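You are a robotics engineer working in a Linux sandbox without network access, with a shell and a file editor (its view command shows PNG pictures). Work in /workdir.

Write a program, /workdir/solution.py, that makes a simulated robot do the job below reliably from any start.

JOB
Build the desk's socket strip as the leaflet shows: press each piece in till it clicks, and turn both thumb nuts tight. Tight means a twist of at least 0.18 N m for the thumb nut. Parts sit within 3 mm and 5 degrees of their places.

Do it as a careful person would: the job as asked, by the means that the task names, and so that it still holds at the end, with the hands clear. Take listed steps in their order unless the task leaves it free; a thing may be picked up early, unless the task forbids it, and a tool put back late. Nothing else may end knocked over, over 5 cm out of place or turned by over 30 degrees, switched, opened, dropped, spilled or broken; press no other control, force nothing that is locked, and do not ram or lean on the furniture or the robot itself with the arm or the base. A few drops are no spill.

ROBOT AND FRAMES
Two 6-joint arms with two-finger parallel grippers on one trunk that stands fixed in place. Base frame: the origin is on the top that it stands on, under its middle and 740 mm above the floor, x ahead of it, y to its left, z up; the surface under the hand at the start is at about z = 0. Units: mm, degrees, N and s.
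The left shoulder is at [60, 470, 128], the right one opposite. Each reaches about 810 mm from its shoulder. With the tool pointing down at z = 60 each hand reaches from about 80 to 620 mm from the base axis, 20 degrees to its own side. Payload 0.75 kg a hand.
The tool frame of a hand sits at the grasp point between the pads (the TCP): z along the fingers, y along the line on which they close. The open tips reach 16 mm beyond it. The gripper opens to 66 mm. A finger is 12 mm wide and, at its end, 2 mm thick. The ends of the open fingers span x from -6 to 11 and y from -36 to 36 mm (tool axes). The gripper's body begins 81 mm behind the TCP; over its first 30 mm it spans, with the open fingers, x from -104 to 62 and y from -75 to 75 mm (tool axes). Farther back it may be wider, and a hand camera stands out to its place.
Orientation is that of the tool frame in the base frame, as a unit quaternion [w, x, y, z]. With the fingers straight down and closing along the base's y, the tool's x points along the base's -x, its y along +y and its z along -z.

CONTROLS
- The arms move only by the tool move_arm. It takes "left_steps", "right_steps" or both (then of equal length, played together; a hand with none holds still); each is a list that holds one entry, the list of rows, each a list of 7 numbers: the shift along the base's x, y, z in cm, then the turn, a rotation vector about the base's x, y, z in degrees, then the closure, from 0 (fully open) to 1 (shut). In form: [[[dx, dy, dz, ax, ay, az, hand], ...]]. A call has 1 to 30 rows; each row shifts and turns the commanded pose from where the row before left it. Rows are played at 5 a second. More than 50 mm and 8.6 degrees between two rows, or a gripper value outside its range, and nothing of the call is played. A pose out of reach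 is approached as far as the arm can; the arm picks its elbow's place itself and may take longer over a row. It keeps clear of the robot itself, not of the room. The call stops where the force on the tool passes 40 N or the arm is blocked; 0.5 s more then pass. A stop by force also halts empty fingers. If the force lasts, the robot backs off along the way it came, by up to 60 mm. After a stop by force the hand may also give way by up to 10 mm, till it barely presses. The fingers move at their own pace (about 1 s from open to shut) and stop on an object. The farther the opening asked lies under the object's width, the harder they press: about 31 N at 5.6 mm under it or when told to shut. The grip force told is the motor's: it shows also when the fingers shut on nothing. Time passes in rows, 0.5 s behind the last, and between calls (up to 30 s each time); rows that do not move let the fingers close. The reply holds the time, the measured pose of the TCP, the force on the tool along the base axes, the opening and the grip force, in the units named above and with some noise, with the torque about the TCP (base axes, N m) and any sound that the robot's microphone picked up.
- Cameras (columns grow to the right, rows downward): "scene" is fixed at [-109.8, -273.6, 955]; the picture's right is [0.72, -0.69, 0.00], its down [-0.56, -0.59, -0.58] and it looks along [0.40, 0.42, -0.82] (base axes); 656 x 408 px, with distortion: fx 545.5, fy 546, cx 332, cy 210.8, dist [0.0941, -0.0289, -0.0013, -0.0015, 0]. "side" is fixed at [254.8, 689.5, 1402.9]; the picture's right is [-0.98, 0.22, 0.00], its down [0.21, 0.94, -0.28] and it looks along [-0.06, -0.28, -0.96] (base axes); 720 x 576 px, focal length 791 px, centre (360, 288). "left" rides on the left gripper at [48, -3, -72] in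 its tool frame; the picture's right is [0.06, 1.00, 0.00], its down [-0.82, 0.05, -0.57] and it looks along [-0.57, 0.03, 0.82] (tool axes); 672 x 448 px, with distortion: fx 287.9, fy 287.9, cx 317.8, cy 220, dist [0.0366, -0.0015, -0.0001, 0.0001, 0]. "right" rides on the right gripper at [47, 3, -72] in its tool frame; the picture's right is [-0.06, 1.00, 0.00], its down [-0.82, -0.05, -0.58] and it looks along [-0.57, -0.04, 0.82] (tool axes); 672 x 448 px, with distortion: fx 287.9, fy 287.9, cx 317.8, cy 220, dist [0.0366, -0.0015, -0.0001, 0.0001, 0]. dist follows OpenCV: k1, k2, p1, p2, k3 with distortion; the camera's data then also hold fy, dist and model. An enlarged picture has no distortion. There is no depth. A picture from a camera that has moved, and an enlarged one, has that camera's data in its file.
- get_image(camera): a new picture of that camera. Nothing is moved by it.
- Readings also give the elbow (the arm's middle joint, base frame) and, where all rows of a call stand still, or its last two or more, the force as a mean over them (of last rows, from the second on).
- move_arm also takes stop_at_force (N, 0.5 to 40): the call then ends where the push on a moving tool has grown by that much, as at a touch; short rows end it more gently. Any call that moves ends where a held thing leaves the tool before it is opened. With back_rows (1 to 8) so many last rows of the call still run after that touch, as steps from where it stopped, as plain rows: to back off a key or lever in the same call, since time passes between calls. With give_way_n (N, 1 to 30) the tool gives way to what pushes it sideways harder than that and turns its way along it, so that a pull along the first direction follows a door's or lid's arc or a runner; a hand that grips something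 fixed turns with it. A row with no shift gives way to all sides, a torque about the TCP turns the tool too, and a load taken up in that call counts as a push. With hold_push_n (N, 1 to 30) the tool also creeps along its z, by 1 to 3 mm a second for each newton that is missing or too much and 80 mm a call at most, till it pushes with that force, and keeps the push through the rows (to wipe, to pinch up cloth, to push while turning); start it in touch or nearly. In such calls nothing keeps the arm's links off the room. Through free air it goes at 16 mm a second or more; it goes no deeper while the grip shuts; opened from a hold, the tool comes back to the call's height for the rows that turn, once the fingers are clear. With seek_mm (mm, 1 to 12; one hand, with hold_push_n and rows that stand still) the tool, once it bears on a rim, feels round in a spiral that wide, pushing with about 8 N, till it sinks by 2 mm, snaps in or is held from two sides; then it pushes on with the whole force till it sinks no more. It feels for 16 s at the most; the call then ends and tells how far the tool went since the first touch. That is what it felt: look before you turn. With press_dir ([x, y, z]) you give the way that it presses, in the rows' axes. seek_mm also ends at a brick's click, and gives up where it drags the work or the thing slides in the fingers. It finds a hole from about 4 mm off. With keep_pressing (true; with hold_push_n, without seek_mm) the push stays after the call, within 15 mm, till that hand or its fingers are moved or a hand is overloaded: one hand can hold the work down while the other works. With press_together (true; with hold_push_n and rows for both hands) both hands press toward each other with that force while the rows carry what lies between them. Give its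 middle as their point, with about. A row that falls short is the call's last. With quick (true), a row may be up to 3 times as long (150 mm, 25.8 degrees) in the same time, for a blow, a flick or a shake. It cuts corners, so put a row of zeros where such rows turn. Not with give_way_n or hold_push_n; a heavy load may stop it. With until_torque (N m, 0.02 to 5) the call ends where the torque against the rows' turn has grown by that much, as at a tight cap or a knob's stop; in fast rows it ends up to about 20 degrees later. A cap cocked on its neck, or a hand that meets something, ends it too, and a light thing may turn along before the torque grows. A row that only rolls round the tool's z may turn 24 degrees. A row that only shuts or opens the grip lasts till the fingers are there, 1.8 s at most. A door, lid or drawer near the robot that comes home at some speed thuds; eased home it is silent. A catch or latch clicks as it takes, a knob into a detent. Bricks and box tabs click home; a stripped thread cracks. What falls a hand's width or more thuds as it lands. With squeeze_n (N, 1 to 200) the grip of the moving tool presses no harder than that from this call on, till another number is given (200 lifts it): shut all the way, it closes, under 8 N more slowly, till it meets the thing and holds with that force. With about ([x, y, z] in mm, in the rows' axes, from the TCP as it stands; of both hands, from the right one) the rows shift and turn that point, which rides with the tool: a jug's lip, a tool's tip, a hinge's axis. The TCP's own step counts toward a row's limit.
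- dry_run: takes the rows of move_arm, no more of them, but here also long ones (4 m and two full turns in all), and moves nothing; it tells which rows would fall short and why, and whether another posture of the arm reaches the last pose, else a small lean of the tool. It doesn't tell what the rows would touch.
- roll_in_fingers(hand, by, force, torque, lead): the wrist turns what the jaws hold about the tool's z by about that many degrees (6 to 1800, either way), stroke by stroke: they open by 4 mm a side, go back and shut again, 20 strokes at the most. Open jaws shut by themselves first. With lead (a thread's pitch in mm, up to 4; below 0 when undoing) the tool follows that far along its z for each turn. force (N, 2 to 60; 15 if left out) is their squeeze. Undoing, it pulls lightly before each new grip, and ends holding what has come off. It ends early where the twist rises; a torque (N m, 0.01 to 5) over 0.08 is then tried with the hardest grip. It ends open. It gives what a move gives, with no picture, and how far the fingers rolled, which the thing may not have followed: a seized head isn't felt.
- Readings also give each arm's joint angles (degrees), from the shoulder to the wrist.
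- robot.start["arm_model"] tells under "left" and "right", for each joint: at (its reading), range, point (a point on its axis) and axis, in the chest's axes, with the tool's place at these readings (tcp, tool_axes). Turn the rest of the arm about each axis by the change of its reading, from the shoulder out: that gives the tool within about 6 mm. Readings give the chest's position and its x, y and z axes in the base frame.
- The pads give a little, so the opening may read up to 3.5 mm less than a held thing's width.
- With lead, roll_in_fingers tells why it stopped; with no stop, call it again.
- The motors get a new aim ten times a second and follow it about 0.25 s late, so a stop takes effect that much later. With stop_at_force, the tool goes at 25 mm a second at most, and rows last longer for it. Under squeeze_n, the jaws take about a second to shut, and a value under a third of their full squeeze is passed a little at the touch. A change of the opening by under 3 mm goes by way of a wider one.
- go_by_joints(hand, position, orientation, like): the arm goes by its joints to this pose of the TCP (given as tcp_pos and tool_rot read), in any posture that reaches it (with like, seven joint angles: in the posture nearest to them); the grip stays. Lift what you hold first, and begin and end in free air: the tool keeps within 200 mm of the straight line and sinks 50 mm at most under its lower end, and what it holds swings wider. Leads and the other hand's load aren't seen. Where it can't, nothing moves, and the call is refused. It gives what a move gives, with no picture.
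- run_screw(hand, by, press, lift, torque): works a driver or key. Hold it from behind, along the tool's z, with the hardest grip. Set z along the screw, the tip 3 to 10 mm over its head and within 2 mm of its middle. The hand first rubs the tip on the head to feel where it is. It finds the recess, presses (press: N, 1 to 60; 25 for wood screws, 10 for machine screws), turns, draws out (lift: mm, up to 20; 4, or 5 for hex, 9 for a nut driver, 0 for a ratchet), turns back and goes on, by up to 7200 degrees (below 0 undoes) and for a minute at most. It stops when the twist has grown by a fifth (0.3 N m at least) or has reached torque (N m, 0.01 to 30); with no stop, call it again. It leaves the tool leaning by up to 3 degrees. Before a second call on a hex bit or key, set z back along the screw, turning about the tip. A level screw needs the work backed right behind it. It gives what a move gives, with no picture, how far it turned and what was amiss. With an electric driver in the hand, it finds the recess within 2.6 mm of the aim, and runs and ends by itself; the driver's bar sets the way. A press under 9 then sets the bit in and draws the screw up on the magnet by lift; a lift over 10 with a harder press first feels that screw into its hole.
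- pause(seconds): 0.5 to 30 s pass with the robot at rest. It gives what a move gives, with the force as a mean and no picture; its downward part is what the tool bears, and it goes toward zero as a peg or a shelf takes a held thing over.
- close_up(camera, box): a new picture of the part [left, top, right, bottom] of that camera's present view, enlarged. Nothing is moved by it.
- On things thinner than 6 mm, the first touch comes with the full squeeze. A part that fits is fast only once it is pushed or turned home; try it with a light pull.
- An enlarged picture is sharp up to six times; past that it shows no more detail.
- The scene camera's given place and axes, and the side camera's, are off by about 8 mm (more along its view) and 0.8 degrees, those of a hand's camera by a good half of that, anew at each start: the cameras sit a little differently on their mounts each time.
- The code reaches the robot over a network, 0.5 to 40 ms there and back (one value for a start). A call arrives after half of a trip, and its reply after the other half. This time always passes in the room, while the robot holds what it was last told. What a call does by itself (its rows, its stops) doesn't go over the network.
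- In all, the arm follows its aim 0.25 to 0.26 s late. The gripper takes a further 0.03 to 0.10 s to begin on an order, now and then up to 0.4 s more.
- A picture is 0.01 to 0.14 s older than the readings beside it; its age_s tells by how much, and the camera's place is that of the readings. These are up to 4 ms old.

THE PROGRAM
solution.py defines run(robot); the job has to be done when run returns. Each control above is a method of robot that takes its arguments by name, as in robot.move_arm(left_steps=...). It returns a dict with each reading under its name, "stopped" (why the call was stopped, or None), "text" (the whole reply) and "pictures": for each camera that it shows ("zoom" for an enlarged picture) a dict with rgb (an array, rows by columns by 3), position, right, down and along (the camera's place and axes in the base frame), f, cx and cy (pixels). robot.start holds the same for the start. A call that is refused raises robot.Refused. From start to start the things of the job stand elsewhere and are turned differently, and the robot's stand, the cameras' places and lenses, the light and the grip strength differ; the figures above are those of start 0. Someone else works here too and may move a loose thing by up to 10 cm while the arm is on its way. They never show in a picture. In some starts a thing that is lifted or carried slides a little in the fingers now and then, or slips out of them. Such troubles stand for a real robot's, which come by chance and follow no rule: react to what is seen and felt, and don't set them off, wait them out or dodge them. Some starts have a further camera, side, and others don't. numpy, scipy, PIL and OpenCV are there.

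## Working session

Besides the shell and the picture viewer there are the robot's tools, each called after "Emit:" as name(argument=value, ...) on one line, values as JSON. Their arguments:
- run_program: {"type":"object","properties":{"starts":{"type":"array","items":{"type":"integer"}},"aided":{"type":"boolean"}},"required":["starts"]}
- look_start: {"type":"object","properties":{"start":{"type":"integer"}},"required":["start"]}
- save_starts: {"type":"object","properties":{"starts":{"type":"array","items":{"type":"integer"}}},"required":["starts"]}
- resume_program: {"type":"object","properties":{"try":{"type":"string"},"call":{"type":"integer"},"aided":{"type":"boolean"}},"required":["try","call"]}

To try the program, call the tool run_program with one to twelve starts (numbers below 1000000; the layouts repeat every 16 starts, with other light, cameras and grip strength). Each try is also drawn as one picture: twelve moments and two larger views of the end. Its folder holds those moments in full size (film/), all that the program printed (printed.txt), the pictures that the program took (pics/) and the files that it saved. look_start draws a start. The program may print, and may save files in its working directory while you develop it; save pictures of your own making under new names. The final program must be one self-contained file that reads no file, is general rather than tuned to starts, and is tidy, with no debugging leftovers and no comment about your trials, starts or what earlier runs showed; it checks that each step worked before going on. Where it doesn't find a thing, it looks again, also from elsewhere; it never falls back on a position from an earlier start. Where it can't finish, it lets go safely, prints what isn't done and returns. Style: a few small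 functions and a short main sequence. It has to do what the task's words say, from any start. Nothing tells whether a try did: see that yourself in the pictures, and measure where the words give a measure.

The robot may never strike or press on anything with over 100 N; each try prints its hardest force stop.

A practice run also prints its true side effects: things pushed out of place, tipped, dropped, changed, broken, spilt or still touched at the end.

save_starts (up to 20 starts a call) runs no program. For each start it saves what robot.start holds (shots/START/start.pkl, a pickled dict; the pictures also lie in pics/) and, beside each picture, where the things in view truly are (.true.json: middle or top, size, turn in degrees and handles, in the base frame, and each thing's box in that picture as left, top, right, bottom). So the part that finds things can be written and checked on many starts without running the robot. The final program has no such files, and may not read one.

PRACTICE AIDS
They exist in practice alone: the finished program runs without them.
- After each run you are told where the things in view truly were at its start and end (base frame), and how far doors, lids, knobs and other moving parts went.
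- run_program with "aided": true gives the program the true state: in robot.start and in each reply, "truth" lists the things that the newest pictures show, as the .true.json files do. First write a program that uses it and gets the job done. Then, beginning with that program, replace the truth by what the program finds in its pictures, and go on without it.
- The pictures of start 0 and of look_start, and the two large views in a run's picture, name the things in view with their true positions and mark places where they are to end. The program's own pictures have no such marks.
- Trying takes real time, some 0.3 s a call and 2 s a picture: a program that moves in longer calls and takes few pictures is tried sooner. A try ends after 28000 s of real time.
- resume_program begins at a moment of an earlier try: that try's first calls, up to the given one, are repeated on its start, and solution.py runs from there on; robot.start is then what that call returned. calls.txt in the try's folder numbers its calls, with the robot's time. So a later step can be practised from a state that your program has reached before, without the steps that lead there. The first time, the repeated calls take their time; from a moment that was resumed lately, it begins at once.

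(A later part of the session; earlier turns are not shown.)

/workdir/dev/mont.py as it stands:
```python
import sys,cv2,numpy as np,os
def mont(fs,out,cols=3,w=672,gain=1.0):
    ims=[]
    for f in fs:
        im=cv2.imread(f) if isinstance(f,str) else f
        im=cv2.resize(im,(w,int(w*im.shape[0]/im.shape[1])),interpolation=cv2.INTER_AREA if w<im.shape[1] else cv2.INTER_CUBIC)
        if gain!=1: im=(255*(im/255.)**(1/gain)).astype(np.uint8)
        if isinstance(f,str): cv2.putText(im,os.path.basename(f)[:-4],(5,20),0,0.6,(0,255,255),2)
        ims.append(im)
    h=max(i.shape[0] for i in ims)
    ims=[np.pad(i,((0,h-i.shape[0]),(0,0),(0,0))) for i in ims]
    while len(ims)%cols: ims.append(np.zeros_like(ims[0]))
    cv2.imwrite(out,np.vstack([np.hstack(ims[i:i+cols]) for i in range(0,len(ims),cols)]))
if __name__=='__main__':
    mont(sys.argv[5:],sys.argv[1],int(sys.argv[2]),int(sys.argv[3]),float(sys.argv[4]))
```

```bash
cd /workdir; cat src/e_scene* src/f_plan*
```

```text
# ---------------------------------------------------------------- where everything is

FLAT = spread(10, 10, 0.2, 0.1, 0.1, 4)  # the doubt about a thing newly seen on the table
STIRRED = spread(4, 4, 0, 0, 0, 3)  # how far a thing may have gone since it was last seen
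TABLE = np.stack(np.meshgrid(np.arange(0, 720, 3.0), np.arange(-360, 660, 3.0)), -1)


def convincing(fit, expected=True):
    """Whether a fit shows its thing. Where the thing is expected, its colour may be shaded by the hand."""
    colour = fit and (fit.shaded if expected else fit.colour)
    return fit is not None and fit.score > 0.45 and colour > 0.45 and fit.score + 0.4 * colour > 0.8


@lru_cache(None)
def stencil(thing, angle):
    """Weights over the table's cells: for the thing's footprint, and against a band around it."""
    half = int(thing.shape.radius / 3) + 7
    inside = np.zeros((2 * half + 1,) * 2, np.uint8)
    for corners in thing.shape.pieces:
        outline = apply(turn("z", angle) @ thing.rests[0], corners)[:, :2] / 3 + half
        cv2.fillConvexPoly(inside, cv2.convexHull(np.int32(outline.round())), 1)
    around = abs(cv2.distanceTransform(1 - inside, cv2.DIST_L2, 3) - 3.5) < 2
    return np.float32(inside / inside.sum() - 0.9 * around / around.sum())


def likely_places(view, thing):
    """Where the view has patches of the thing's colour and size: how good each is, its x and y, and its turn."""
    grid = level(TABLE.reshape(-1, 2), min(thing.lying(thing.rests[0])[2, 3] * 1.5, 20))
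    pixels = view.project(grid).reshape(TABLE.shape)
    suits = likeness(view.read(pixels), thing.colour) * ((pixels > 0) & (pixels < view.size)).all(2)
    for shape, at in view.blockers:
        for corners in shape.pieces:
            outline = view.onto(apply(at, corners), grid[0, 2])
            cv2.fillConvexPoly(suits, cv2.convexHull(np.int32((outline - TABLE[0, 0]) / 3)), 0)
    angles = range(0, 180, 5 if thing.long else 180)
    responses = np.array([cv2.filter2D(suits, -1, stencil(thing, angle)) for angle in angles])
    steepness = unit(view.camera[:3, 3] - grid)[:, 2].reshape(suits.shape)
    best = responses.max(0) * np.clip((steepness - 0.5) / 0.4, 0, 1)
    for _ in range(3):
        _, value, _, (column, row) = cv2.minMaxLoc(best)
        if value > 0.12:
            yield value, *TABLE[row, column], angles[responses[:, row, column].argmax()]
        cv2.circle(best, (column, row), min(int(thing.shape.radius / 3) + 2, 15), 0, -1)


class Scene:
    """The things and both arms' errors, kept together in one Kalman filter that the pictures feed."""

    def __init__(self, robot):
        self.arms = [Arm(robot, "left"), Arm(robot, "right")]
        self.active, self.surveys, self.oriented = None, 0, False
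        self.trough, self.block = Thing("trough", trough_shape(), "slate"), Thing("block", block_shape(), "wood")
        self.parts = job_parts()
        self.things = [self.block, self.trough] + self.parts
        self.fixtures = [(robot_shape(), np.eye(4))]
        self.unknown = [(unknown_room(), np.eye(4))]
        self.slots = {arm: slice(18 * k, 18 * k + 18) for k, arm in enumerate(self.arms)}
        self.slots.update({thing: slice(36 + 6 * k, 42 + 6 * k) for k, thing in enumerate(self.things)})
        self.doubt = np.zeros((36 + 6 * len(self.things),) * 2)
        for arm in self.arms:
            self.doubt[self.slots[arm], self.slots[arm]] = Arm.DOUBT

    def obstacles(self, *but):
        return self.fixtures + [(thing.shape, thing.pose) for thing in self.things
                                if thing.pose is not None and thing not in but]

    def neighbours(self, thing):
        return [other for other in self.things if other.pose is not None and other is not thing
                and other.shape.distance(apply(inv(other.pose), thing.pose[:3, 3])) < 70]

    def put(self, thing, at, doubt=FLAT):
        """Starts anew with where a thing is."""
        slot = self.slots[thing]
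        self.doubt[slot], self.doubt[:, slot] = 0, 0
        self.doubt[slot, slot], thing.pose, thing.missing = doubt, at, False

    def settle(self, part):
        """Makes a fitted part one with the trough."""
        self.trough.shape.add(part.shape, part.seat)
        part.seats[:] = [other for other in part.seats if norm((other - part.seat)[:2, 3]) > 5]
        part.pose, part.missing, part.fitted = None, False, True

    def snap(self, arm, points=None):
        """A view from the arm's camera, enlarged on the given points."""
        arm.mounted = arm.mounted or arm.gap > 65 and arm.find_mount()
        view = View(*arm.photograph(None if points is None else apply(inv(arm.tool), points)))
        view.arm, view.joints, view.in_tool, view.gap = arm, arm.joints, view.camera, round(arm.gap) - 1
        if arm.table_tone is None:
            self.face(view, None)
            grid = level(TABLE[::5, ::5].reshape(-1, 2), 0)
            arm.table_tone = np.median(view.read(view.project(grid[view.sees(grid)]))[0], axis=0)
        view.tone -= arm.table_tone
        return view

    def face(self, view, thing):
        """Brings the view's camera up to date, and lists what may hide the thing from it."""
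        arm = view.arm
        if arm.last_look is not view.joints:
            kept = np.ones(len(self.doubt))
            slack = np.arange(12, 18) + self.slots[arm].start
            kept[slack] = np.exp(-0.05 - norm(view.joints - arm.last_look) / 40)
            self.doubt *= np.outer(kept, kept)
            self.doubt[slack, slack] += (1 - kept[slack] ** 2) * np.diag(Arm.DOUBT)[12:]
            arm.errors[12:] *= kept[slack]
            arm.last_look = view.joints
        view.tool = arm.tool_at(view.joints)
        view.camera = view.tool @ view.in_tool
        view.blockers = self.obstacles(thing) + [(fingers(view.gap), view.tool)]
        if arm.held not in (None, thing):
            view.blockers.append((arm.held.shape, view.tool @ inv(arm.grasp)))

    def relation(self, view, place, thing=None):
        """How the filter's numbers move a thing at this place, as the view's camera sees it."""
        carry = np.eye(6)
        carry[:3, 3:] = np.radians(np.cross(np.eye(3), place - view.tool[:3, 3])).T
        relation = np.zeros((6, len(self.doubt)))
        relation[:, self.slots[view.arm]] = -carry @ view.arm.effects(view.joints)
        if thing:
            relation[:, self.slots[thing]] = np.eye(6)
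        return relation

    def learn(self, view, thing, fit):
        """Takes in a fit. One that disagrees with the filter means that the thing has moved."""
        slot, relation = self.slots[thing], self.relation(view, thing.pose[:3, 3], thing)
        seen = step_to(fit.pose, thing.pose)
        evidence = (fit.weight + inv(fit.doubt)) @ seen
        for moved in (0.003, 1):
            self.doubt[slot, slot] += moved * STIRRED
            prior = relation @ self.doubt @ relation.T
            posterior = inv(fit.weight + inv(prior))
            if evidence @ (seen - posterior @ evidence) < 12:
                break
        gain = self.doubt @ relation.T @ inv(prior)
        change = gain @ posterior @ evidence
        self.doubt -= gain @ (prior - posterior) @ gain.T
        self.doubt = (self.doubt + self.doubt.T) / 2
        for each in self.arms:
            each.errors += change[self.slots[each]]
        for each in self.things:
            if each.pose is not None:
                each.pose = nudge(each.pose, change[self.slots[each]])

    def track(self, view, thing):
        """Looks for a thing where it was. Tells whether it is there, or None if the view cannot show it."""
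        self.face(view, thing)
        points, _, share = edges_seen(view, thing.shape, thing.pose)
        if (len(points) < 25 if thing.long else share < 0.6) or view.pixel(apply(thing.pose, points)).mean() > 1.8:
            return None
        relation = self.relation(view, thing.pose[:3, 3], thing)
        doubt = relation @ self.doubt @ relation.T + STIRRED
        span = min(2 * doubt[5, 5] ** 0.5, 12) * (thing.turns <= 4 or 20 < tilt(thing.pose) < 160)
        angles = np.linspace(-span, span, 2 * int(span * thing.shape.radius / 300) + 1 + 2 * (span > 0))
        guesses = np.array([nudge(thing.pose, [0, 0, 0, 0, 0, angle]) for angle in sorted(angles, key=abs)])
        fits = [locate(view, thing.shape, guesses @ each, doubt) for each in thing.lookalikes()]
        fit = max(filter(convincing, fits), key=lambda fit: fit.merit + 0.4 * (fit is fits[0]), default=None)
        if not fit:
            thing.missing = thing.missing or bool(share > 0.8)
            return False
        if fit is not fits[0]:
            self.put(thing, fit.guess)
        thing.missing = False
        thing.lights.append(fit.light)
        self.learn(view, thing, fit)
        return True

    def fits_near(self, view, thing, x, y, angle, tumbled):
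        """Fits of the thing, lying on the table near this place."""
        self.face(view, thing)
        relation = self.relation(view, np.array([x, y, 0]))
        doubt = relation @ self.doubt @ relation.T + spread(7, 7, 0.2, 0.1, 0.1, 5)
        for rest in thing.rests if tumbled else thing.rests[:1]:
            angles = np.arange(0, 360 / (1 if 45 < tilt(rest) < 135 else thing.turns), 7.5)
            if thing.long:
                angles = angle + np.arange(-4, 5, 2)
            fit = locate(view, thing.shape, shift(x, y) @ turn("z", angles) @ thing.lying(rest), doubt)
            if convincing(fit, expected=False) and fit.share > 0.65:
                yield fit

    def find(self, thing, views, tumbled=False):
        """Looks all over the views for a thing. It counts as found if most of those that show the place agree."""
        places = []
        for view in views:
            self.face(view, thing)
            places += [(value, view, place) for value, *place in likely_places(view, thing)]
        tried, found = [], []
        for _, view, place in sorted(places, key=lambda item: -item[0]):
            if len(tried) < 10 and sum(norm(np.subtract(place, other)[:2]) < 30 for other in tried) < 2:
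                tried.append(place)
                found += [(fit, view) for fit in self.fits_near(view, thing, *place, tumbled)]
            if any(fit.score > 0.8 and fit.colour > 0.8 and fit.share > 0.9 for fit, _ in found):
                break
        for fit, view in sorted(found, key=lambda item: -item[0].merit)[:3]:
            self.put(thing, fit.guess)
            thing.lights = []
            views = sorted(views, key=lambda other: (other is not view, -edges_seen(other, thing.shape, thing.pose)[2]))
            votes = [self.track(other, thing) for other in views[:None if thing.long else 5]]
            if votes.count(True) > votes.count(False) or votes[0] and min(fit.score, fit.colour) > 0.8:
                thing.missing = False
                return True
        thing.pose, thing.missing = None, True
        return False


# ---------------------------------------------------------------- moving without touching anything

def room(scene, arm, tools, gap, ignoring=(), load=None):
    """For each tool pose, how far the hand, the forearm and the points `load` stay from everything else."""
    balls = hand_balls(round(gap))
    if load is not None:
        balls = np.r_[balls, level(load, 0)]
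    frames = arm.chain(arm.solve(tools))
    elbow, wrist = frames[2][:, None, :3, 3], frames[4][:, None, :3, 3]
    forearm = wrist + np.linspace(0.2, 1, 7)[:, None] * (elbow - wrist)
    points = np.concatenate([apply(tools, balls[:, :3]), forearm], 1)
    radii = np.r_[balls[:, 3], [32] * 7] + np.zeros(points.shape[:2])
    free = np.minimum(points[..., 2] - radii, 40)
    for shape, at in scene.obstacles(*ignoring) + scene.unknown:
        corners = apply(at, shape.corners)
        reach = radii[..., None] + 40
        near = ((points > corners.min(0) - reach) & (points < corners.max(0) + reach)).all(2)
        if near.any():
            free[near] = np.minimum(free[near], shape.distance(apply(inv(at), points[near])) - radii[near])
    jutting = [0, 6, 10, 13, 14]
    own = norm(points[:, jutting, None] - forearm[:, None], axis=3) - radii[:, jutting, None] - 25
    return np.minimum(free.min(1), own.min((1, 2)))


def load_points(part, grasp):
    """Points on a held part's edges, in the tool frame."""
    return apply(inv(grasp), np.r_[part.shape.corners, part.shape.edges[::4, :3]])


def raised(arm, tool, height, pull):
    """The posture with the tool lifted to a height, and drawn toward the shoulder as far as that needs."""
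    inward = unit((arm.shoulder - tool[:3, 3]) * [1, 1, 0])
    for extra in range(0, 200, 20):
        joints = arm.joints_for(pose(place=inward * (pull + extra) + UP * max(height - tool[2, 3], 0)) @ tool)
        if joints[2] > 12:
            break
    return np.clip(joints, arm.LIMITS[0] - 4, arm.LIMITS[1] + 4)


def sweep_through(arm, stops):
    """Postures, one a row, that ease from each stop to the next."""
    path = []
    for start, end in zip(stops, stops[1:]):
        step = step_to(arm.chain(end)[5], arm.chain(start)[5])
        count = 1.4 * max(norm(step[:3]) / 38, norm(step[3:]) / 7.5, abs(end - start).max() / 9)
        if count > 0.05:
            shares = (1 - np.cos(np.linspace(0, np.pi, int(count) + 3)[1:])) / 2
            path += list(start + shares[:, None] * (end - start))
    return np.array(path or stops[-1:])


def travel(scene, arm, goal):
    """Takes the tool to a pose in free air, on the lowest way that keeps clear of everything."""
    load = load_points(arm.held, arm.grasp) if arm.held else None
    start, end, best = arm.tool, arm.joints_for(goal), (-np.inf, None)
    for height, pull in [(0, 0)] + [(height, pull) for pull in (0, 80) for height in (90, 120, 160, 220, 300)]:
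        stops = [arm.joints, raised(arm, start, height, pull), raised(arm, goal, height, pull), end]
        path = sweep_through(arm, stops if height else stops[::3])
        checked = np.linspace(np.r_[[arm.joints], path[:-1]], path, 2, endpoint=False, axis=1).reshape(-1, 6)
        tools = np.array([arm.tool_at(joints) for joints in [*checked, end]])
        free = room(scene, arm, tools, arm.gap, [arm.held], load)
        need = [free[k] + 0.15 * norm(tools[:, :3, 3] - tools[k, :3, 3], axis=1) - 2 for k in (0, -1)]
        spare = (free - np.minimum(np.minimum(*need), 18)).min()
        best = max(best, (spare, path), key=lambda option: option[0])
        if spare >= 0:
            break
    if best[0] < -8:
        raise Trouble(f"there is no clear way for the {arm.side} hand")
    arm.follow(best[1])


def park(scene, arm):
    """Takes the arm out of the way, over to its own side."""
    goal = pose(place=arm.shoulder + [250, 0, 130]) @ turn("y", 180)
    if norm(goal[:3, 3] - arm.tool[:3, 3]) > 40:
        travel(scene, arm, goal)


def take_turn(scene, arm):
    scene.active = arm
    for other in scene.arms:
        if other is not arm:
            park(scene, other)


def view_from(scene, arm, target, eyes, wide=None):
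    """A whole picture of the target from the first of these places that the camera can get to, or None.

    If `wide` is given, the picture's long side is laid along that direction where possible.
    """
    ray = pose(place=arm.lens.camera[:3, 3]) @ turn("y", -18)
    for eye in eyes:
        x, y, z = unit(np.subtract(target, eye))
        aimed = pose(place=eye) @ turn("z", np.degrees(np.arctan2(y, x))) @ turn("y", np.degrees(np.arccos(z)))
        tools = aimed @ turn("z", np.arange(0, 360, 15)) @ inv(ray)
        cost = arm.ease(tools) + abs(arm.solve(tools) - arm.joints).max(1) / 40
        cost += 0 if wide is None else 12 * (1 - (tools[:, :3, 1] @ wide) ** 2)
        cost[room(scene, arm, tools, 66) < 20] = np.inf
        if np.isfinite(cost.min()):
            take_turn(scene, arm)
            travel(scene, arm, tools[cost.argmin()])
            return scene.snap(arm)
    return None
```

```bash
cd /workdir; cat src/g_look* src/h_grasp*
```

```text
# ---------------------------------------------------------------- looking for things

def overview(scene):
    """Pictures of the whole table from both hands, each time from somewhat other places."""
    views, aside = [], (0, 50, -50)[scene.surveys % 3]
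    scene.surveys += 1
    for arm, lanes in zip(scene.arms[::-1], ((-110,), (130, 420))):
        spots = [(x, y + aside, (0, 1, 0)) for y in lanes for x in (310, 130, 520)[::1 if y < 300 else -1]]
        for x, y, wide in spots + [(300, lanes[0] + 115, (1, 0, 0))]:
            over = np.clip(x + aside, 190, 400), y if wide[1] else arm.shoulder[1] / 2
            eyes = [(over[0] + dx, over[1] + dy, z) for z in (420, 380, 340) for dx in (0, 40, -40) for dy in (0, 60, -60)]
            views.append(view_from(scene, arm, (x, y, 0), eyes, wide))
    return [view for view in views if view]


def take_stock(scene, views):
    """Finds what is missing, the long and the brightly coloured things first."""
    order = "slate wood red green blue yellow grey white black orange".split()
    for thing in sorted(scene.things, key=lambda thing: (not thing.long, order.index(thing.colour))):
        if thing.missing and scene.find(thing, views, scene.surveys > 1) and thing is scene.block and scene.unknown:
            scene.fixtures.append((furniture_shape(), pose(place=thing.pose[:3, 3])))
            scene.unknown = []
    grey, white = scene.parts[1:3]
    if grey.pose is not None and white.pose is not None and np.median(grey.lights) > np.median(white.lights):
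        for part, at, lights in ((grey, white.pose, white.lights), (white, grey.pose, grey.lights)):
            scene.put(part, at)
            part.lights = lights


def nearest_first(scene, place):
    return sorted(scene.arms, key=lambda arm: norm(arm.shoulder - place) - 150 * (arm is scene.active))


def search(scene, thing):
    """Looks for a thing: around where it was last, and failing that all over the table."""
    if thing.pose is not None:
        place, views = thing.pose[:3, 3] * [1, 1, 0], []
        for bearing in (0, 120, 240):
            eyes = [place + apply(turn("z", bearing + off), [out, 0, 270])[0] for out in (130, 60) for off in (0, 40, -40)]
            views.append(next(filter(None, (view_from(scene, arm, place, eyes) for arm in nearest_first(scene, place))), None))
        if scene.find(thing, [view for view in views if view], True):
            return
    take_stock(scene, overview(scene))
    if thing.missing:
        raise Trouble(f"the {thing.name} was not found")


def find_yellow_end(scene):
    """Turns the trough's frame so that its x points away from the yellow mark."""
    trough, mark = scene.trough, np.array([[x, -29.3, z] for x in range(-178, -154, 4) for z in (-2, 1, 4)])
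    for away, height in ((110, 190), (150, 150), (80, 230)):
        ways = [np.eye(4), turn("z", 180)]
        for way in sorted(ways, key=lambda way: apply(trough.pose @ way, mark)[0, 0]):
            target = apply(trough.pose @ way, mark.mean(0))[0]
            eyes = apply(trough.pose @ way, [(x, -29 - away, height) for x in (-140, -100, -180, -40)])
            views = (view_from(scene, arm, target, eyes) for arm in nearest_first(scene, target))
            view = next(filter(None, views), None)
            if view and scene.track(view, trough):
                scene.face(view, trough)
                points = apply(trough.pose @ way, mark)
                if (likeness(view.read(view.project(points))[0], "yellow") * view.sees(points)).mean() > 0.35:
                    trough.pose, scene.oriented = trough.pose @ way, True
                    return
    raise Trouble("the trough's yellow mark was not seen")


# ---------------------------------------------------------------- choosing grasps

HOVER = shift(z=45)
RELAY = 14  # the cost of putting a part down and gripping it anew


def reach_cost(arm, tools):
    cost = np.full(tools.shape[:-2], np.inf)
    near = (tilt(tools) > 110) & (norm(tools[..., :3, 3] - arm.shoulder, axis=-1) < 820)
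    cost[near] = arm.ease(tools[near]) + arm.ease(HOVER @ tools[near]) / 3
    return cost


def grip_cost(scene, arm, part, tools, gaps):
    """How awkward and how cramped it is to be at a part with these tool poses and openings."""
    cost, gaps = reach_cost(arm, tools), np.minimum(gaps, 66) + np.zeros(tools.shape[:-2])
    for gap in np.unique(gaps[np.isfinite(cost)]):
        chosen = np.isfinite(cost) & (gaps == gap)
        free = room(scene, arm, tools[chosen], gap, [part])
        cost[chosen] += np.where(free > 0.5, 6 * np.exp(-abs(free) / 3), np.inf)
    return cost


def seat_options(scene, arm, part, grasps, widths):
    """For each grasp, the cost of its best free seat, and that seat in the trough's frame."""
    seats = np.concatenate([seat @ part.twins for seat in part.seats])
    tools = (scene.trough.pose @ seats)[:, None] @ grasps
    upright = 180 - tilt(tools[0]) <= part.lean + 1
    cost = np.full(tools.shape[:2], np.inf)
    cost[:, upright] = grip_cost(scene, arm, part, tools[:, upright], widths[upright] + 6)
    cost += ((180 - tilt(tools)) / 35) ** 2
    return cost.min(0), seats[cost.argmin(0)]


def stopovers(scene, part):
    """Free places and ways to put a part down, and what it would cost to go on from each."""
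    grid = level(np.mgrid[120:480:30, -300:520:30].reshape(2, -1).T, 8)
    free = np.min([shape.distance(apply(inv(at), grid)) for shape, at in scene.obstacles(part)], axis=0)
    spots = []
    for index in np.argsort(-free):
        if free[index] > min(part.shape.radius, 40) + 12 and all(norm(grid[index] - spot) > 55 for spot in spots):
            spots.append(grid[index])
    poses = np.array([shift(x, y) @ turn("z", angle) @ part.lying(rest) for x, y, _ in spots
                      for rest in part.rests for angle in range(0, 360, 30)]).reshape(-1, 4, 4)
    onward = 60 + norm(poses[:, :3, 3] - scene.trough.pose[:3, 3], axis=1) / 20 + tilt(poses) / 6
    for arm in scene.arms:
        cost = seat_options(scene, arm, part, part.grasps, part.widths)[0] + 3 * part.ranks
        for index in np.argsort(cost)[:min(np.isfinite(cost).sum(), 48)]:
            tools = poses @ part.grasps[index]
            better = reach_cost(arm, tools) + cost[index] < onward - 1
            taken = grip_cost(scene, arm, part, tools[better], part.widths[index] + 14) + cost[index]
            onward[better] = np.minimum(onward[better], taken)
    cramped = np.min([shape.distance(apply(inv(at), poses[:, :3, 3])) for shape, at in scene.obstacles(part)], axis=0)
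    onward += 12 * np.exp(-(cramped - 30) / 25) + 4 * (abs(poses[:, 2, 2] - part.rests[0][2, 2]) > 0.5)
    best = np.argsort(onward)[:600]
    return poses[best], onward[best]


def stopover_option(scene, arm, part, grasp, width, poses, onward):
    """The cost of the best stopover for a grasp, and the part's pose there."""
    poses = (poses[:, None] @ part.twins[:1 if part.turns > 2 and tilt(grasp) > 175 else None]).reshape(-1, 4, 4)
    onward = np.repeat(onward, len(poses) // len(onward))
    best = np.argsort(reach_cost(arm, poses @ grasp) + onward)[:25]
    cost = grip_cost(scene, arm, part, poses[best] @ grasp, width + 14) + onward[best] + RELAY
    return cost.min(), poses[best[cost.argmin()]]


def choose_grasp(scene, part):
    """The arm, and the number of its grasp, that bring the part to its seat with the least trouble."""
    options, relays = [(np.inf, None, None)], []
    for arm in scene.arms:
        cost = grip_cost(scene, arm, part, part.pose @ part.grasps, part.widths + 14) + 3 * part.ranks
        cost += 2 * (arm is not scene.active)
        able = np.argsort(cost)[:np.isfinite(cost).sum()]
        if len(able):
            onward = seat_options(scene, arm, part, part.grasps[able], part.widths[able])[0]
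            options += [(total, arm, index) for total, index in zip(cost[able] + onward, able)]
            relays += [(cost[index], arm, index) for index in able[:12]]
    if min(option[0] for option in options) > RELAY + 14:
        places = stopovers(scene, part)
        options += [(cost + stopover_option(scene, arm, part, part.grasps[index], part.widths[index], *places)[0], arm, index)
                    for cost, arm, index in relays]
    _, arm, index = min(options, key=lambda option: option[0])
    if arm is None:
        raise Trouble(f"neither hand can get at the {part.name}")
    return arm, index
```

```bash
cd /workdir; cat src/i_work*; cat dev/dbg.py dev/cfg.py dev/cpl.py dev/replay.py dev/build.sh
```

```text
# ---------------------------------------------------------------- handling the parts

def sight(scene, view, thing):
    """Brings up to date where a thing is that has to be in this view."""
    if not scene.track(view, thing):
        thing.missing = True
        raise Trouble(f"the {thing.name} is not where it was")


def rise(arm):
    goal = HOVER @ arm.tool
    for _ in range(2):
        if arm.tool[2, 3] < min(goal[2, 3] - 15, 130):
            arm.glide(goal)


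def fetch(scene, part):
    """Picks a part up, unless a close look at it calls for a new plan."""
    arm, index = choose_grasp(scene, part)
    grasp, width = part.grasps[index], part.widths[index]
    part.ranks += 0.5 * (norm((part.grasps - grasp)[:, :3, :3], axis=(1, 2)) < 0.6)  # another try is made another way
    take_turn(scene, arm)
    arm.grip(width + 14, wait=False)
    travel(scene, arm, HOVER @ part.pose @ grasp)
    for heights in ((25, 6), (3, 0)):
        planned, outline = part.pose, part.shape.corners + 30 * unit(part.shape.corners)
        view = scene.snap(arm, None if heights[1] else apply(planned, outline))
        sight(scene, view, part)
        for other in scene.neighbours(part) if heights[1] else ():
            scene.track(view, other)
        miss = step_to(part.pose, planned)
        if norm(miss[:3]) > 8 or norm(miss[3:]) > 16 or room(scene, arm, part.pose[None] @ grasp, arm.gap, [part]) < -1:
            return None if heights[1] else rise(arm)
        if heights[1]:
            arm.glide(*[shift(z=height) @ part.pose @ grasp for height in heights])
    arm.inch(part.pose @ grasp, 1)
    arm.grip(0)
    if abs(arm.gap + 1.5 - width) > 4:
        raise Trouble(f"the fingers did not close on the {part.name}")
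    arm.held, arm.grasp, arm.width, arm.pickup, arm.misses, part.pose = part, grasp, width, arm.tool, 0, None
    rise(arm)


def check_hold(scene, arm):
    """Measures how the part sits in the fingers. Gives the view that was used."""
    part, view = arm.held, scene.snap(arm)
    scene.face(view, part)
    axes = np.kron(np.eye(2), view.tool[:3, :3])
    for slide, angles in ((3, (0, -6, 6)), (8, range(-48, 49, 6))):
        slid = view.tool @ pose(place=PAD) @ turn("y", angles) @ pose(place=-PAD) @ inv(arm.grasp)
        fit = locate(view, part.shape, slid, axes @ spread(slide, 0.6, slide, 1, 3, 1) @ axes.T)
        if convincing(fit) and arm.gap > arm.width - 6:
            arm.grasp = inv(fit.pose) @ view.tool
            return view
    arm.misses += 1
    raise Trouble(f"the {part.name} does not sit in the fingers as it should")


def let_go(scene, arm):
    part = arm.held
    scene.put(part, arm.tool @ inv(arm.grasp), spread(2, 2, 2, 2, 2, 2))
    arm.held = None
    arm.grip(arm.width + 8)
    rise(arm)


def set_down(scene, arm, at):
    part = arm.held
    travel(scene, arm, shift(z=25) @ at @ arm.grasp)
    check_hold(scene, arm)
    arm.glide(shift(z=5) @ at @ arm.grasp, shift(z=-1.5) @ at @ arm.grasp, pace=6)
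    let_go(scene, arm)
    scene.put(part, at, spread(2, 2, 0.2, 0.1, 0.1, 2))
    part.tumbled = part.tumbled or abs(at[2, 2] - part.rests[0][2, 2]) > 0.5


def put_back(scene, arm):
    """Lowers the held part to where it was taken from, however it sits in the fingers."""
    part = arm.held
    travel(scene, arm, HOVER @ arm.pickup)
    arm.glide(shift(z=18) @ arm.pickup)
    arm.press(3)
    let_go(scene, arm)
    part.missing = part.tumbled = True


def deliver(scene, arm):
    """Takes the held part to its seat, or to a stopover if the grasp does not suit the seat."""
    part = arm.held
    take_turn(scene, arm)
    if arm.misses < 3:
        check_hold(scene, arm)
        (cost,), (seat,) = seat_options(scene, arm, part, arm.grasp[None], np.array([arm.width]))
        if cost > RELAY + 8:
            other_cost, at = stopover_option(scene, arm, part, arm.grasp, arm.width, *stopovers(scene, part))
            if other_cost < cost:
                return set_down(scene, arm, at)
        if np.isfinite(cost):
            return install(scene, arm, seat)
    put_back(scene, arm)


# ---------------------------------------------------------------- fitting the parts

NUT_GRASP = shift(z=12) @ turn("x", 180)  # from a nut that is down: the fingertips just clear the face frame


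def line_up(scene, arm, seat):
    """Brings the held part to just above the mouth of its seat."""
    part, trough = arm.held, scene.trough
    travel(scene, arm, trough.pose @ shift(z=part.entry + 24) @ seat @ arm.grasp)
    for height, move in ((12, arm.glide), (5, arm.inch), (2, arm.inch)):
        sight(scene, check_hold(scene, arm), trough)
        if 180 - tilt(seat @ arm.grasp) > part.lean + 5:
            raise Trouble(f"the {part.name} has slid in the fingers")
        move(trough.pose @ shift(z=part.entry + height) @ seat @ arm.grasp)


def press_in(scene, arm, seat):
    """Presses the held part into its seat and checks that it has gone in."""
    part, trough, clicks = arm.held, scene.trough, arm.clicks

    def inside():
        return step_to(arm.tool @ inv(arm.grasp), trough.pose @ seat)[2] < part.entry - 3

    arm.inch(trough.pose @ shift(z=part.entry - 5) @ seat @ arm.grasp, 1.5)
    arm.press(5)
    if part.clicks or not inside():
        arm.press(15 if part.clicks else 8, seek_mm=3)
    if arm.clicks <= clicks:
        scene.track(check_hold(scene, arm), trough)
        if not inside():
            arm.misses += 1
            raise Trouble(f"the {part.name} did not go in")


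def install(scene, arm, seat):
    line_up(scene, arm, seat)
    press_in(scene, arm, seat)
    arm.held.seat = seat
    let_go(scene, arm)


def hover_over(scene, part, grasps, gap):
    """Takes the better placed hand to above the best of these poses in the trough's frame, and gives both."""
    tools = shift(z=4) @ scene.trough.pose @ grasps
    costs = np.array([grip_cost(scene, arm, part, tools, gap) + 2 * (arm is not scene.active) for arm in scene.arms])
    if np.isinf(costs.min()):
        raise Trouble(f"neither hand can get onto the {part.name}")
    side, index = np.unravel_index(costs.argmin(), costs.shape)
    arm = scene.arms[side]
    take_turn(scene, arm)
    arm.grip(gap, wait=False)
    travel(scene, arm, shift(z=22) @ tools[index])
    return arm, grasps[index]


def come_down(scene, arm, grasp):
    """Takes a look at the trough and lowers the hand to a pose in its frame."""
    sight(scene, scene.snap(arm), scene.trough)
    arm.glide(shift(z=5) @ scene.trough.pose @ grasp, pace=5)
    arm.inch(scene.trough.pose @ grasp, 1)


def push_home(scene, part, force):
    """Pushes on the top of a part in its seat with the fingertips."""
    top = part.seat @ shift(z=part.shape.pieces[0][:, 2].max() + 3)
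    grasps = np.concatenate([top @ part.twins @ turn("y", 180 + lean) @ shift(-PAD[0], 0, -16) for lean in (0, -15, 15)])
    arm, grasp = hover_over(scene, part, grasps, part.span)
    raised_by = 0 if part.fitted else np.clip(step_to(part.pose, scene.trough.pose @ part.seat)[2], 0, part.entry)
    come_down(scene, arm, shift(z=raised_by) @ grasp)
    arm.press(8)
    arm.press(force)
    rise(arm)


def clicks_owing(scene):
    return sum(part.clicks and part.seat is not None for part in scene.parts) - sum(arm.clicks for arm in scene.arms)


def latch(scene, part):
    """While a click is owing, pushes on the part, and then on those next to it, which may have sprung out."""
    seated = sorted((each for each in scene.parts if each.clicks and each.seat is not None),
                    key=lambda each: norm(each.seat[:3, 3] - part.seat[:3, 3]))
    for each, force in [(part, 24)] + [(each, 30) for each in seated[:3]]:
        if clicks_owing(scene) > 0:
            attempt(scene, push_home, each, force)
    return clicks_owing(scene) <= 0


def stroke(scene, arm, nut):
    """Takes a new grip on a nut and turns it on, slowly once it resists. Gives the greatest twist that it bore."""
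    arm.roll(-162 - arm.joints[5], 22)
    arm.roll(12, 6)
    idle, (x, y) = arm.twist, (inv(scene.trough.pose) @ arm.tool)[:2, 0]
    come_down(scene, arm, pose(place=nut.seat[:3, 3]) @ turn("z", np.degrees(np.arctan2(y, x))) @ NUT_GRASP)
    arm.grip(0)
    if abs(arm.gap + 1.5 - nut.widths[0]) > 4:
        nut.seat, nut.missing, nut.tumbled = None, True, True
        raise Trouble("the thumb nut is not on its stud")
    resists = arm.roll(265, 12, until_torque=0.2) or arm.twist - idle > 0.15
    twists = [0]
    while resists and len(twists) < 17 and twists[-1] < TWIST:
        arm.roll(2.5, 3)
        twists.append(arm.twist - idle)
    arm.grip(40)
    arm.glide(shift(z=18) @ arm.tool)
    scene.put(nut, scene.trough.pose @ nut.seat)
    return max(twists)


def tighten(scene, nut):
    """Runs a nut down its stud till it bears the full twist, or nearly that if the fingers keep slipping."""
    arm, _ = hover_over(scene, nut, nut.seat @ nut.twins @ NUT_GRASP, 40)
    if not any(stroke(scene, arm, nut) >= TWIST * (1 if count < 11 else 0.8) for count in range(15)):
        raise Trouble("the thumb nut is not tight yet")
    rise(arm)


def sits(scene, part):
    """Tells from a picture whether a part is down in its seat."""
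    view = scene.snap(scene.active)
    scene.track(view, scene.trough)
    scene.face(view, part)
    guesses = [scene.trough.pose @ shift(z=height) @ part.seat for height in range(0, part.entry, 4)]
    fit = locate(view, part.shape, guesses, spread(0.5, 0.5, 3, 1, 1, 1))
    if not convincing(fit):
        part.missing = part.tumbled = True
        return False
    scene.put(part, fit.pose, spread(2, 2, 2, 2, 2, 2))
    return step_to(fit.pose, guesses[0])[2] < 2.5


def fasten(scene, part):
    """Makes a part fast that stands in its seat."""
    fast = part.clicks and latch(scene, part)
    if part.name == "thumb nut":
        tighten(scene, part)
        fast = True
    if not (sits(scene, part) or fast):
        part.seat = None
        raise Trouble(f"the {part.name} is not down in its seat")
    scene.settle(part)
    scene.active.clicks += clicks_owing(scene)


# ---------------------------------------------------------------- the job

def recover(scene, arm):
    """After trouble: notes a lost part, lets go of anything gripped by mistake and lifts the hand."""
    arm.send([np.zeros(6)] * 2)
    if arm.held and arm.gap < arm.width - 6:
        part, arm.held = arm.held, None
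        scene.put(part, part.lying(part.rests[0], *arm.tool[:2, 3]))
        part.missing = part.tumbled = True
    if not arm.held and arm.closure == 1:
        arm.grip(arm.gap + 10)
    rise(arm)


def next_step(scene, part):
    holders = [arm for arm in scene.arms if arm.held]
    if scene.unknown or scene.trough.missing:
        search(scene, scene.block if scene.unknown else scene.trough)
    elif not scene.oriented:
        find_yellow_end(scene)
    elif holders:
        deliver(scene, holders[0])
    elif part.seat is not None:
        fasten(scene, part)
    elif part.missing:
        search(scene, part)
    else:
        fetch(scene, part)


def attempt(scene, action, *arguments):
    """Does an action, and gets the hand clear if it goes wrong. Tells whether it went well."""
    try:
        action(scene, *arguments)
        return True
    except (Trouble, scene.arms[0].robot.Refused) as trouble:
        print(f"Trouble: {trouble}.")
        if action is not recover and scene.active:
            attempt(scene, recover, scene.active)
        return False


def fit_part(scene, part):
    patience = 40
    while patience > 0 and not part.fitted:
        patience -= 1 if attempt(scene, next_step, part) else 3
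    return part.fitted


def run(robot):
    scene = Scene(robot)
    finished = all(fit_part(scene, part) for part in scene.parts)
    for arm in scene.arms:
        if arm.held:
            attempt(scene, put_back, arm)
        attempt(scene, park, arm)
    left = ", ".join(part.name for part in scene.parts if not part.fitted)
    print("The socket strip is built." if finished else f"Not fitted: {left}.")


# ---- development only
import pickle, time, traceback, sys
np.set_printoptions(suppress=True, linewidth=200, precision=1)
cv2.setNumThreads(1)
LOG = open('log.txt', 'w'); CUR = {}
def log(*a): print(*a, file=LOG, flush=True)
def brief(r, side, twist=False):
    other = 'right' if side == 'left' else 'left'
    return ' | '.join(l for l in r['text'].split('\n') if not l.startswith(other) and not any(k in l for k in ('tcp_pos', 'tool_rot', 'joint', 'elbow', 'chest', 'contact_force', 'stops so far', 'finger_force', 'wrist_torque' if not twist else 'XX'))).replace('; the commanded pose is now the measured one', '').replace(' (the readings are from after the stop)', '').replace(side + '_', '').replace(f'the {side} tool went since the first touch', 'went').replace('it sank and bears again, or is held from two sides', 'sank').replace(f' ({side} hand)', '')
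class Recorder:
    def __init__(s, robot):
        s.robot, s.start, s.Refused, s.n, s.t = robot, robot.start, robot.Refused, 0, 0
        s.f = open('calls.pkl', 'wb'); pickle.dump({k: v for k, v in robot.start.items()}, s.f)
    def __getattr__(s, name):
        def call(**kw):
            r = getattr(s.robot, name)(**kw); s.n += 1; s.t = r.get('t', s.t)
            slim = dict(r); slim['pictures'] = {k: {**p, 'rgb': cv2.imencode('.png', p['rgb'])[1]} for k, p in r.get('pictures', {}).items()}
            pickle.dump((name, kw, slim), s.f); s.f.flush()
            if name != 'close_up' and (r.get('stopped') or 'heard' in r or kw.get('hold_push_n', 0) > 1 or name != 'move_arm'):
                log(f'  #{s.n}', {k: v for k, v in kw.items() if k in ('hold_push_n', 'seek_mm', 'until_torque')} or '', brief(r, kw.get('hand') or ('left' if 'left_steps' in kw else 'right'), 'until_torque' in kw))
            return r
        return call
def state_of(o, memo):
    if id(o) in memo: return memo[id(o)]
    if isinstance(o, Recorder): return ('@robot',)
    if isinstance(o, (Scene, Arm, Thing, Shape, View)):
        memo[id(o)] = r = ['@obj', type(o).__name__, {}]
        r[2].update({k: state_of(v, memo) for k, v in o.__dict__.items() if k != 'tone'}); return r
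    if isinstance(o, dict): return ('@dict', [(state_of(k, memo), state_of(v, memo)) for k, v in o.items()])
    if type(o) in (list, tuple):
        memo[id(o)] = r = ['@' + type(o).__name__, []]; r[1] += [state_of(v, memo) for v in o]; return r
    return o
def object_of(o, memo):
    if not isinstance(o, (list, tuple)): return o
    if id(o) in memo: return memo[id(o)]
    if o[0] == '@robot': return CUR['robot']
    if o[0] == '@dict': return {object_of(k, memo): object_of(v, memo) for k, v in o[1]}
    if o[0] == '@obj':
        memo[id(o)] = r = object.__new__(globals()[o[1]]); r.__dict__.update({k: object_of(v, memo) for k, v in o[2].items()}); return r
    if o[0] == '@tuple': return tuple(object_of(v, memo) for v in o[1])
    memo[id(o)] = r = []; r += [object_of(v, memo) for v in o[1]]; return r
def checkpoint(scene):
    pickle.dump(state_of(scene, {}), open(f"cp{CUR['robot'].n}.pkl", 'wb'))
def show(view, items, name):
    im = (255 * np.clip(np.exp(view.tone[..., :1] + np.dstack([-view.tone[..., 2] * 2 / 3, view.tone[..., 2] / 3 - view.tone[..., 1] / 2, view.tone[..., 2] / 3 + view.tone[..., 1] / 2])) * .5, 0, 1) ** .7).astype(np.uint8).copy()
    for (sh, T), col in zip(items, ((255, 0, 255), (0, 255, 255), (255, 255, 0))):
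        for u in view.project(apply(T, edges_seen(view, sh, T)[0])): cv2.circle(im, tuple((u * 16).astype(int)), 10, col, -1, cv2.LINE_AA, 4)
    cv2.imwrite(name, im, [cv2.IMWRITE_JPEG_QUALITY, 85])
_locate = locate
def locate(view, shape, guesses, doubt, tries=3):
    f = _locate(view, shape, guesses, doubt, tries)
    if not CUR.get('quiet') and f and f.score and hasattr(view, 'arm'):
        CUR['k'] = CUR.get('k', 0) + 1; name = f"f{CUR['robot'].n:03d}_{CUR['k']}.jpg"; show(view, [(shape, f.pose)], name)
        who = [t.name for t in CUR['scene'].things if t.shape is shape][0]
        log(f'     {name} {who} s{f.score:.2f} c{f.colour:.2f} sh{f.share:.2f} m{f.merit:.1f}', step_to(f.pose, guesses[0]))
    return f
def where(t): return f'{t.name} ' + ('?' if t.pose is None else f'{t.pose[:3, 3]} yaw {np.degrees(np.arctan2(t.pose[1, 0], t.pose[0, 0])):.0f} tilt {tilt(t.pose):.0f}') + ' MISSING' * bool(t.missing)
_find = Scene.find
def find(self, thing, views, *a):
    CUR['quiet'] = 1; r = _find(self, thing, views, *a); CUR['quiet'] = 0; log('  find', where(thing)); return r
Scene.find = find
def trace(name, after=None):
    inner = globals()[name]
    def outer(scene, *a):
        log(f" {name} #{CUR['robot'].n} t={CUR['robot'].t}", *[x.side if isinstance(x, Arm) else where(x) for x in a if isinstance(x, (Arm, Thing))])
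        try: r = inner(scene, *a)
        except Exception as e:
            if not hasattr(e, 'told'): e.told = 1; log(f"!! #{CUR['robot'].n}", repr(e))
            raise
        if after: log('   ->', after(scene, r, *a))
        return r
    globals()[name] = outer
for name in 'search set_down put_back push_home tighten recover find_yellow_end'.split(): trace(name)
trace('fetch', lambda s, r, p: [(a.side, 'width', a.width, 'gap', a.gap, 'lean', round(180 - tilt(a.tool))) for a in s.arms if a.held])
trace('line_up', lambda s, r, a, seat: (step_to(inv(s.trough.pose) @ a.tool @ inv(a.grasp), seat), 'lean', round(180 - tilt(a.tool))))
trace('press_in', lambda s, r, a, seat: (step_to(inv(s.trough.pose) @ a.tool @ inv(a.grasp), seat), 'clicks', a.clicks))
trace('sits', lambda s, r, p: ('sits', p.name, r, step_to(inv(s.trough.pose) @ p.pose, p.seat)))
trace('stroke', lambda s, r, a, n, *x: (round(r, 2), s.trough.pose[:2, 3]))
_next = next_step
def next_step(scene, part):
    CUR['scene'] = scene; checkpoint(scene); log(f"== cp{CUR['robot'].n} cpu={time.process_time():.0f} {part.name}")
    if UPTO and scene.parts.index(part) >= UPTO: part.fitted = True; return
    _next(scene, part)
def patch(scene):
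    for t in scene.things: t.tumbled = getattr(t, 'tumbled', getattr(t, 'dropped', False))
    for old, new in zip(scene.parts, job_parts()):
        for k, v in new.__dict__.items():
            if k not in ('pose', 'missing', 'tumbled', 'lights', 'seat', 'seats', 'fitted'): setattr(old, k, v)
    scene.trough.shape = trough_shape()
    for p in scene.parts:
        if p.fitted: scene.trough.shape.add(p.shape, p.seat)
    for arm in scene.arms:
        if not hasattr(arm, 'clicks'): arm.clicks = sum(p.clicks and p.fitted for p in scene.parts) * (arm is scene.active)
_run, _Scene = run, Scene
def run(robot):
    CUR['robot'] = robot = Recorder(robot)
    if RESUME:
        robot.n = int(RESUME.split('cp')[-1][:-4]); scene = object_of(pickle.load(open(RESUME, 'rb')), {})
        patch(scene)
        Scene.__init__ = lambda self, robot: self.__dict__.update(scene.__dict__)
    try: _run(robot)
    except Exception: log(traceback.format_exc()); raise
    log('END', robot.n, robot.t)
RESUME='/workdir/runs/016_start6/cp233.pkl'; UPTO=9
# loads a checkpoint into the current source
from load import *
import load
def restore(folder,cp):
    G=load.__dict__; src=open('/workdir/dev/dbg.py').read()
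    a=src.index('def object_of'); b=src.index('def checkpoint'); c=src.index('def patch'); d=src.index('_run, _Scene')
    G['CUR']={'robot':None}; exec(src[a:b]+src[c:d],G)
    sc=G['object_of'](pickle.load(open(f'/workdir/runs/{folder}/cp{cp}.pkl','rb')),{}); G['patch'](sc); sc.fixtures[0]=(robot_shape(),np.eye(4)); return sc
# replays a recorded try from a checkpoint through that try's own program; hook(G,name,view,shape,guesses,doubt,fit,n) sees each locate
import sys,os,pickle; sys.path.insert(0,'/workdir/dev'); from load import calls,unpack
def replay(folder,cp,end,hook):
    os.makedirs('/tmp/w',exist_ok=True); os.chdir('/tmp/w'); G={}
    exec(compile(open(f'/workdir/runs/{folder}/solution.py').read(),'solution.py','exec'),G)
    first=int(G['RESUME'].split('cp')[-1][:-4]) if G['RESUME'] else 0
    G['RESUME']=f'/workdir/runs/{folder}/cp{cp}.pkl'; G['checkpoint']=lambda s:None; G['show']=lambda *a:None; G['print']=lambda *a,**k:None
    class R:
        class Refused(Exception): pass
        def __init__(s): s.start,s.L=calls(folder); s.n=cp
        def __getattr__(s,name):
            def c(**kw):
                if s.n>=end or s.n-first>=len(s.L): raise SystemExit
                assert s.L[s.n-first][0]==name,(s.n,name); s.n+=1
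                return unpack(s.L[s.n-1-first][2])
            return c
    r=R(); inner=G['locate']
    def locate(view,shape,guesses,doubt,tries=3):
        f=inner(view,shape,guesses,doubt,tries)
        who=[t.name for t in G['CUR']['scene'].things if t.shape is shape]
        if who: hook(G,who[0],view,shape,guesses,doubt,f,r.n)
        return f
    G['locate']=locate
    try: G['run'](r)
    except SystemExit: pass
    return G
#!/bin/sh
# usage: build.sh [extra files]
cd /workdir; cat src/[a-y]_*.py > solution.py; for f in "$@"; do cat $f >> solution.py; done; python3 -m py_compile solution.py && wc -l solution.py
```

```bash
cd /workdir; ls runs; ls runs/016_start3/cp* | tr '\n' ' '; cat dev/load.py; cat dev/t17.py; nproc; free -g | head -2
```

```text
002_start4
003_start4
004_start13
004_start3
004_start4
004_start7
005_start4
005_start6
005_start9
006_start4
007_start22
007_start4
008_start4
009_start0
009_start10
009_start12
009_start13
009_start2
009_start3
009_start5
009_start6
009_start7
009_start8
010_start0
010_start4
011_start4
012_start4
013_start0
013_start4
014_start4
015_start4
016_start0
016_start10
016_start11
016_start12
016_start13
016_start2
016_start3
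016_start5
016_start6
016_start7
016_start8
016_start9
017_start0
018_start0
019_start6
020_start6
runs/016_start3/cp107.pkl runs/016_start3/cp108.pkl runs/016_start3/cp116.pkl runs/016_start3/cp137.pkl runs/016_start3/cp138.pkl runs/016_start3/cp145.pkl runs/016_start3/cp164.pkl runs/016_start3/cp165.pkl runs/016_start3/cp172.pkl runs/016_start3/cp192.pkl runs/016_start3/cp193.pkl runs/016_start3/cp2.pkl runs/016_start3/cp200.pkl runs/016_start3/cp220.pkl runs/016_start3/cp221.pkl runs/016_start3/cp229.pkl runs/016_start3/cp248.pkl runs/016_start3/cp29.pkl runs/016_start3/cp31.pkl runs/016_start3/cp311.pkl runs/016_start3/cp317.pkl runs/016_start3/cp318.pkl runs/016_start3/cp319.pkl runs/016_start3/cp320.pkl runs/016_start3/cp321.pkl runs/016_start3/cp322.pkl runs/016_start3/cp323.pkl runs/016_start3/cp324.pkl runs/016_start3/cp325.pkl runs/016_start3/cp326.pkl runs/016_start3/cp327.pkl runs/016_start3/cp328.pkl runs/016_start3/cp38.pkl runs/016_start3/cp57.pkl runs/016_start3/cp58.pkl runs/016_start3/cp65.pkl runs/016_start3/cp80.pkl runs/016_start3/cp81.pkl runs/016_start3/cp89.pkl import os; os.environ.setdefault('OMP_NUM_THREADS','1'); os.environ.setdefault('OPENBLAS_NUM_THREADS','1')
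import glob,sys,pickle,time,json; sys.path.insert(0,'/workdir/dev')
for f in sorted(glob.glob('/workdir/src/[a-y]_*.py')): exec(compile(open(f).read(),f,'exec'))
from mont import mont
np.set_printoptions(suppress=True,linewidth=200,precision=2)
cv2.setNumThreads(1)
def truth(st):
    T={}
    for f in glob.glob(f'/workdir/shots/{st}/pics/*.true.json'):
        for t in json.load(open(f))['things']: T[(t['name'],tuple(t['centre']))]=t
    return list(T.values())
def draw(view,rgb,items,gain=1.4,im=None,col=(255,0,255)):
    if im is None: im=(255*(rgb[:,:,::-1]/255.)**(1/gain)).astype(np.uint8).copy()
    for sh,T in items:
        for u in view.project(apply(T,edges_seen(view,sh,T)[0])): cv2.circle(im,tuple((u*16).astype(int)),9,col,-1,cv2.LINE_AA,4)
    return im
def versus(thing,tr):
    c=[t for t in tr if thing.name in t['name']]
    if thing.pose is None or not c: return None
    t=min(c,key=lambda t:norm(thing.pose[:3,3]-t['centre'])); d=thing.pose[:3,3]-t['centre']; d[2]+=12*(thing.name=='trough')+2*('switch' in thing.name)
    return np.r_[d,(np.degrees(np.arctan2(thing.pose[1,0],thing.pose[0,0]))-t['yaw']+90)%180-90 if thing.turns<3 else 0]
def calls(folder):
    f=open(f'/workdir/runs/{folder}/calls.pkl','rb'); start=pickle.load(f); L=[]
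    while True:
        try: L.append(pickle.load(f))
        except Exception: return start,L
def unpack(r):
    r=dict(r); r['pictures']={k:{**p,'rgb':cv2.imdecode(p['rgb'],1)} for k,p in r['pictures'].items()}; return r
class Shown:
    reply=None
    def close_up(s,camera,box): return s.reply or dict(pictures=dict(zoom=s.start["pictures"][camera]))
def survey_views(folder,most=11):
    rb=Shown(); rb.start,L=calls(folder); sc=Scene(rb); V=[]; n=0
    for name,kw,r in L:
        if name=='move_arm': sc.arms['right_steps' in kw].take(r)
        else:
            arm=sc.arms[kw['camera']=='right']; rb.reply=unpack(r); n+=1
            if n<3: arm.find_mount()
            elif len(V)>=most: break
            else: V.append(sc.snap(arm)); V[-1].rgb=rb.reply['pictures']['zoom']['rgb']
    return sc,V
def true_pose(thing,t):
    c=np.array(t['centre'],float); c[2]-=12*(thing.name=='trough')+2*('switch' in thing.name)
    return shift(*c)@turn('z',t['yaw'])@thing.rests[0]
STARTS=[0,2,3,5,6,7,8,10,12,13]
from load import *
import load
for st in map(int,sys.argv[1:]) if sys.argv[1:] else [0]+list(range(2,15)):
    rb=Shown(); rb.start=pickle.load(open(f'/workdir/shots/{st}/start.pkl','rb')); sc=Scene(rb); tr=truth(st); used=[]; sc.unknown=[]
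    for th in sc.things[1:]:
        t=[t for t in tr if th.name in t['name'] and t not in used][0]; used.append(t); sc.put(th,true_pose(th,t))
    B={0:(362,-40),2:(367,19),3:(314,-83),4:(318,-83),5:(362,-138),6:(361,-134),7:(363,-31),8:(370,-131),10:(370,-134),12:(368,-132),13:(365,-137)}.get(st)
    if B: sc.put(sc.block,shift(*B,12)); sc.fixtures.append((furniture_shape(),shift(*B,12)))
    out=[]; t0=time.process_time()
    for p in sc.parts:
        o=p.name[:3]+p.name.split()[-1][0]+':'
        for k in range(4):
            try: arm,i=choose_grasp(sc,p)
            except Trouble: o+='STUCK'; break
            sc.active=arm; g=p.grasps[i]; o+=f'{arm.side[0].upper()}{180-tilt(p.pose@g):.0f}'
            (c,),(seat,)=seat_options(sc,arm,p,g[None],p.widths[i:i+1])
            if c>RELAY+8:
                c2,at=stopover_option(sc,arm,p,g,p.widths[i],*stopovers(sc,p))
                if c2<c: p.pose=at; o+=f'>{180-tilt(at@g):.0f}({at[0,3]:.0f},{at[1,3]:.0f},{tilt(at):.0f})'; continue
            o+=f'>{180-tilt(seat@g):.0f}c{c:.0f}'; break
        p.pose=None; sc.trough.shape.add(p.shape,seat); p.seats[:]=[s for s in p.seats if norm(s[:3,3]-seat[:3,3])>1]; out.append(o)
    print(st,f'{time.process_time()-t0:.0f}s',' '.join(out),flush=True)
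2
               total        used        free      shared  buff/cache   available
Mem:               3           0           3           0           0           3
```

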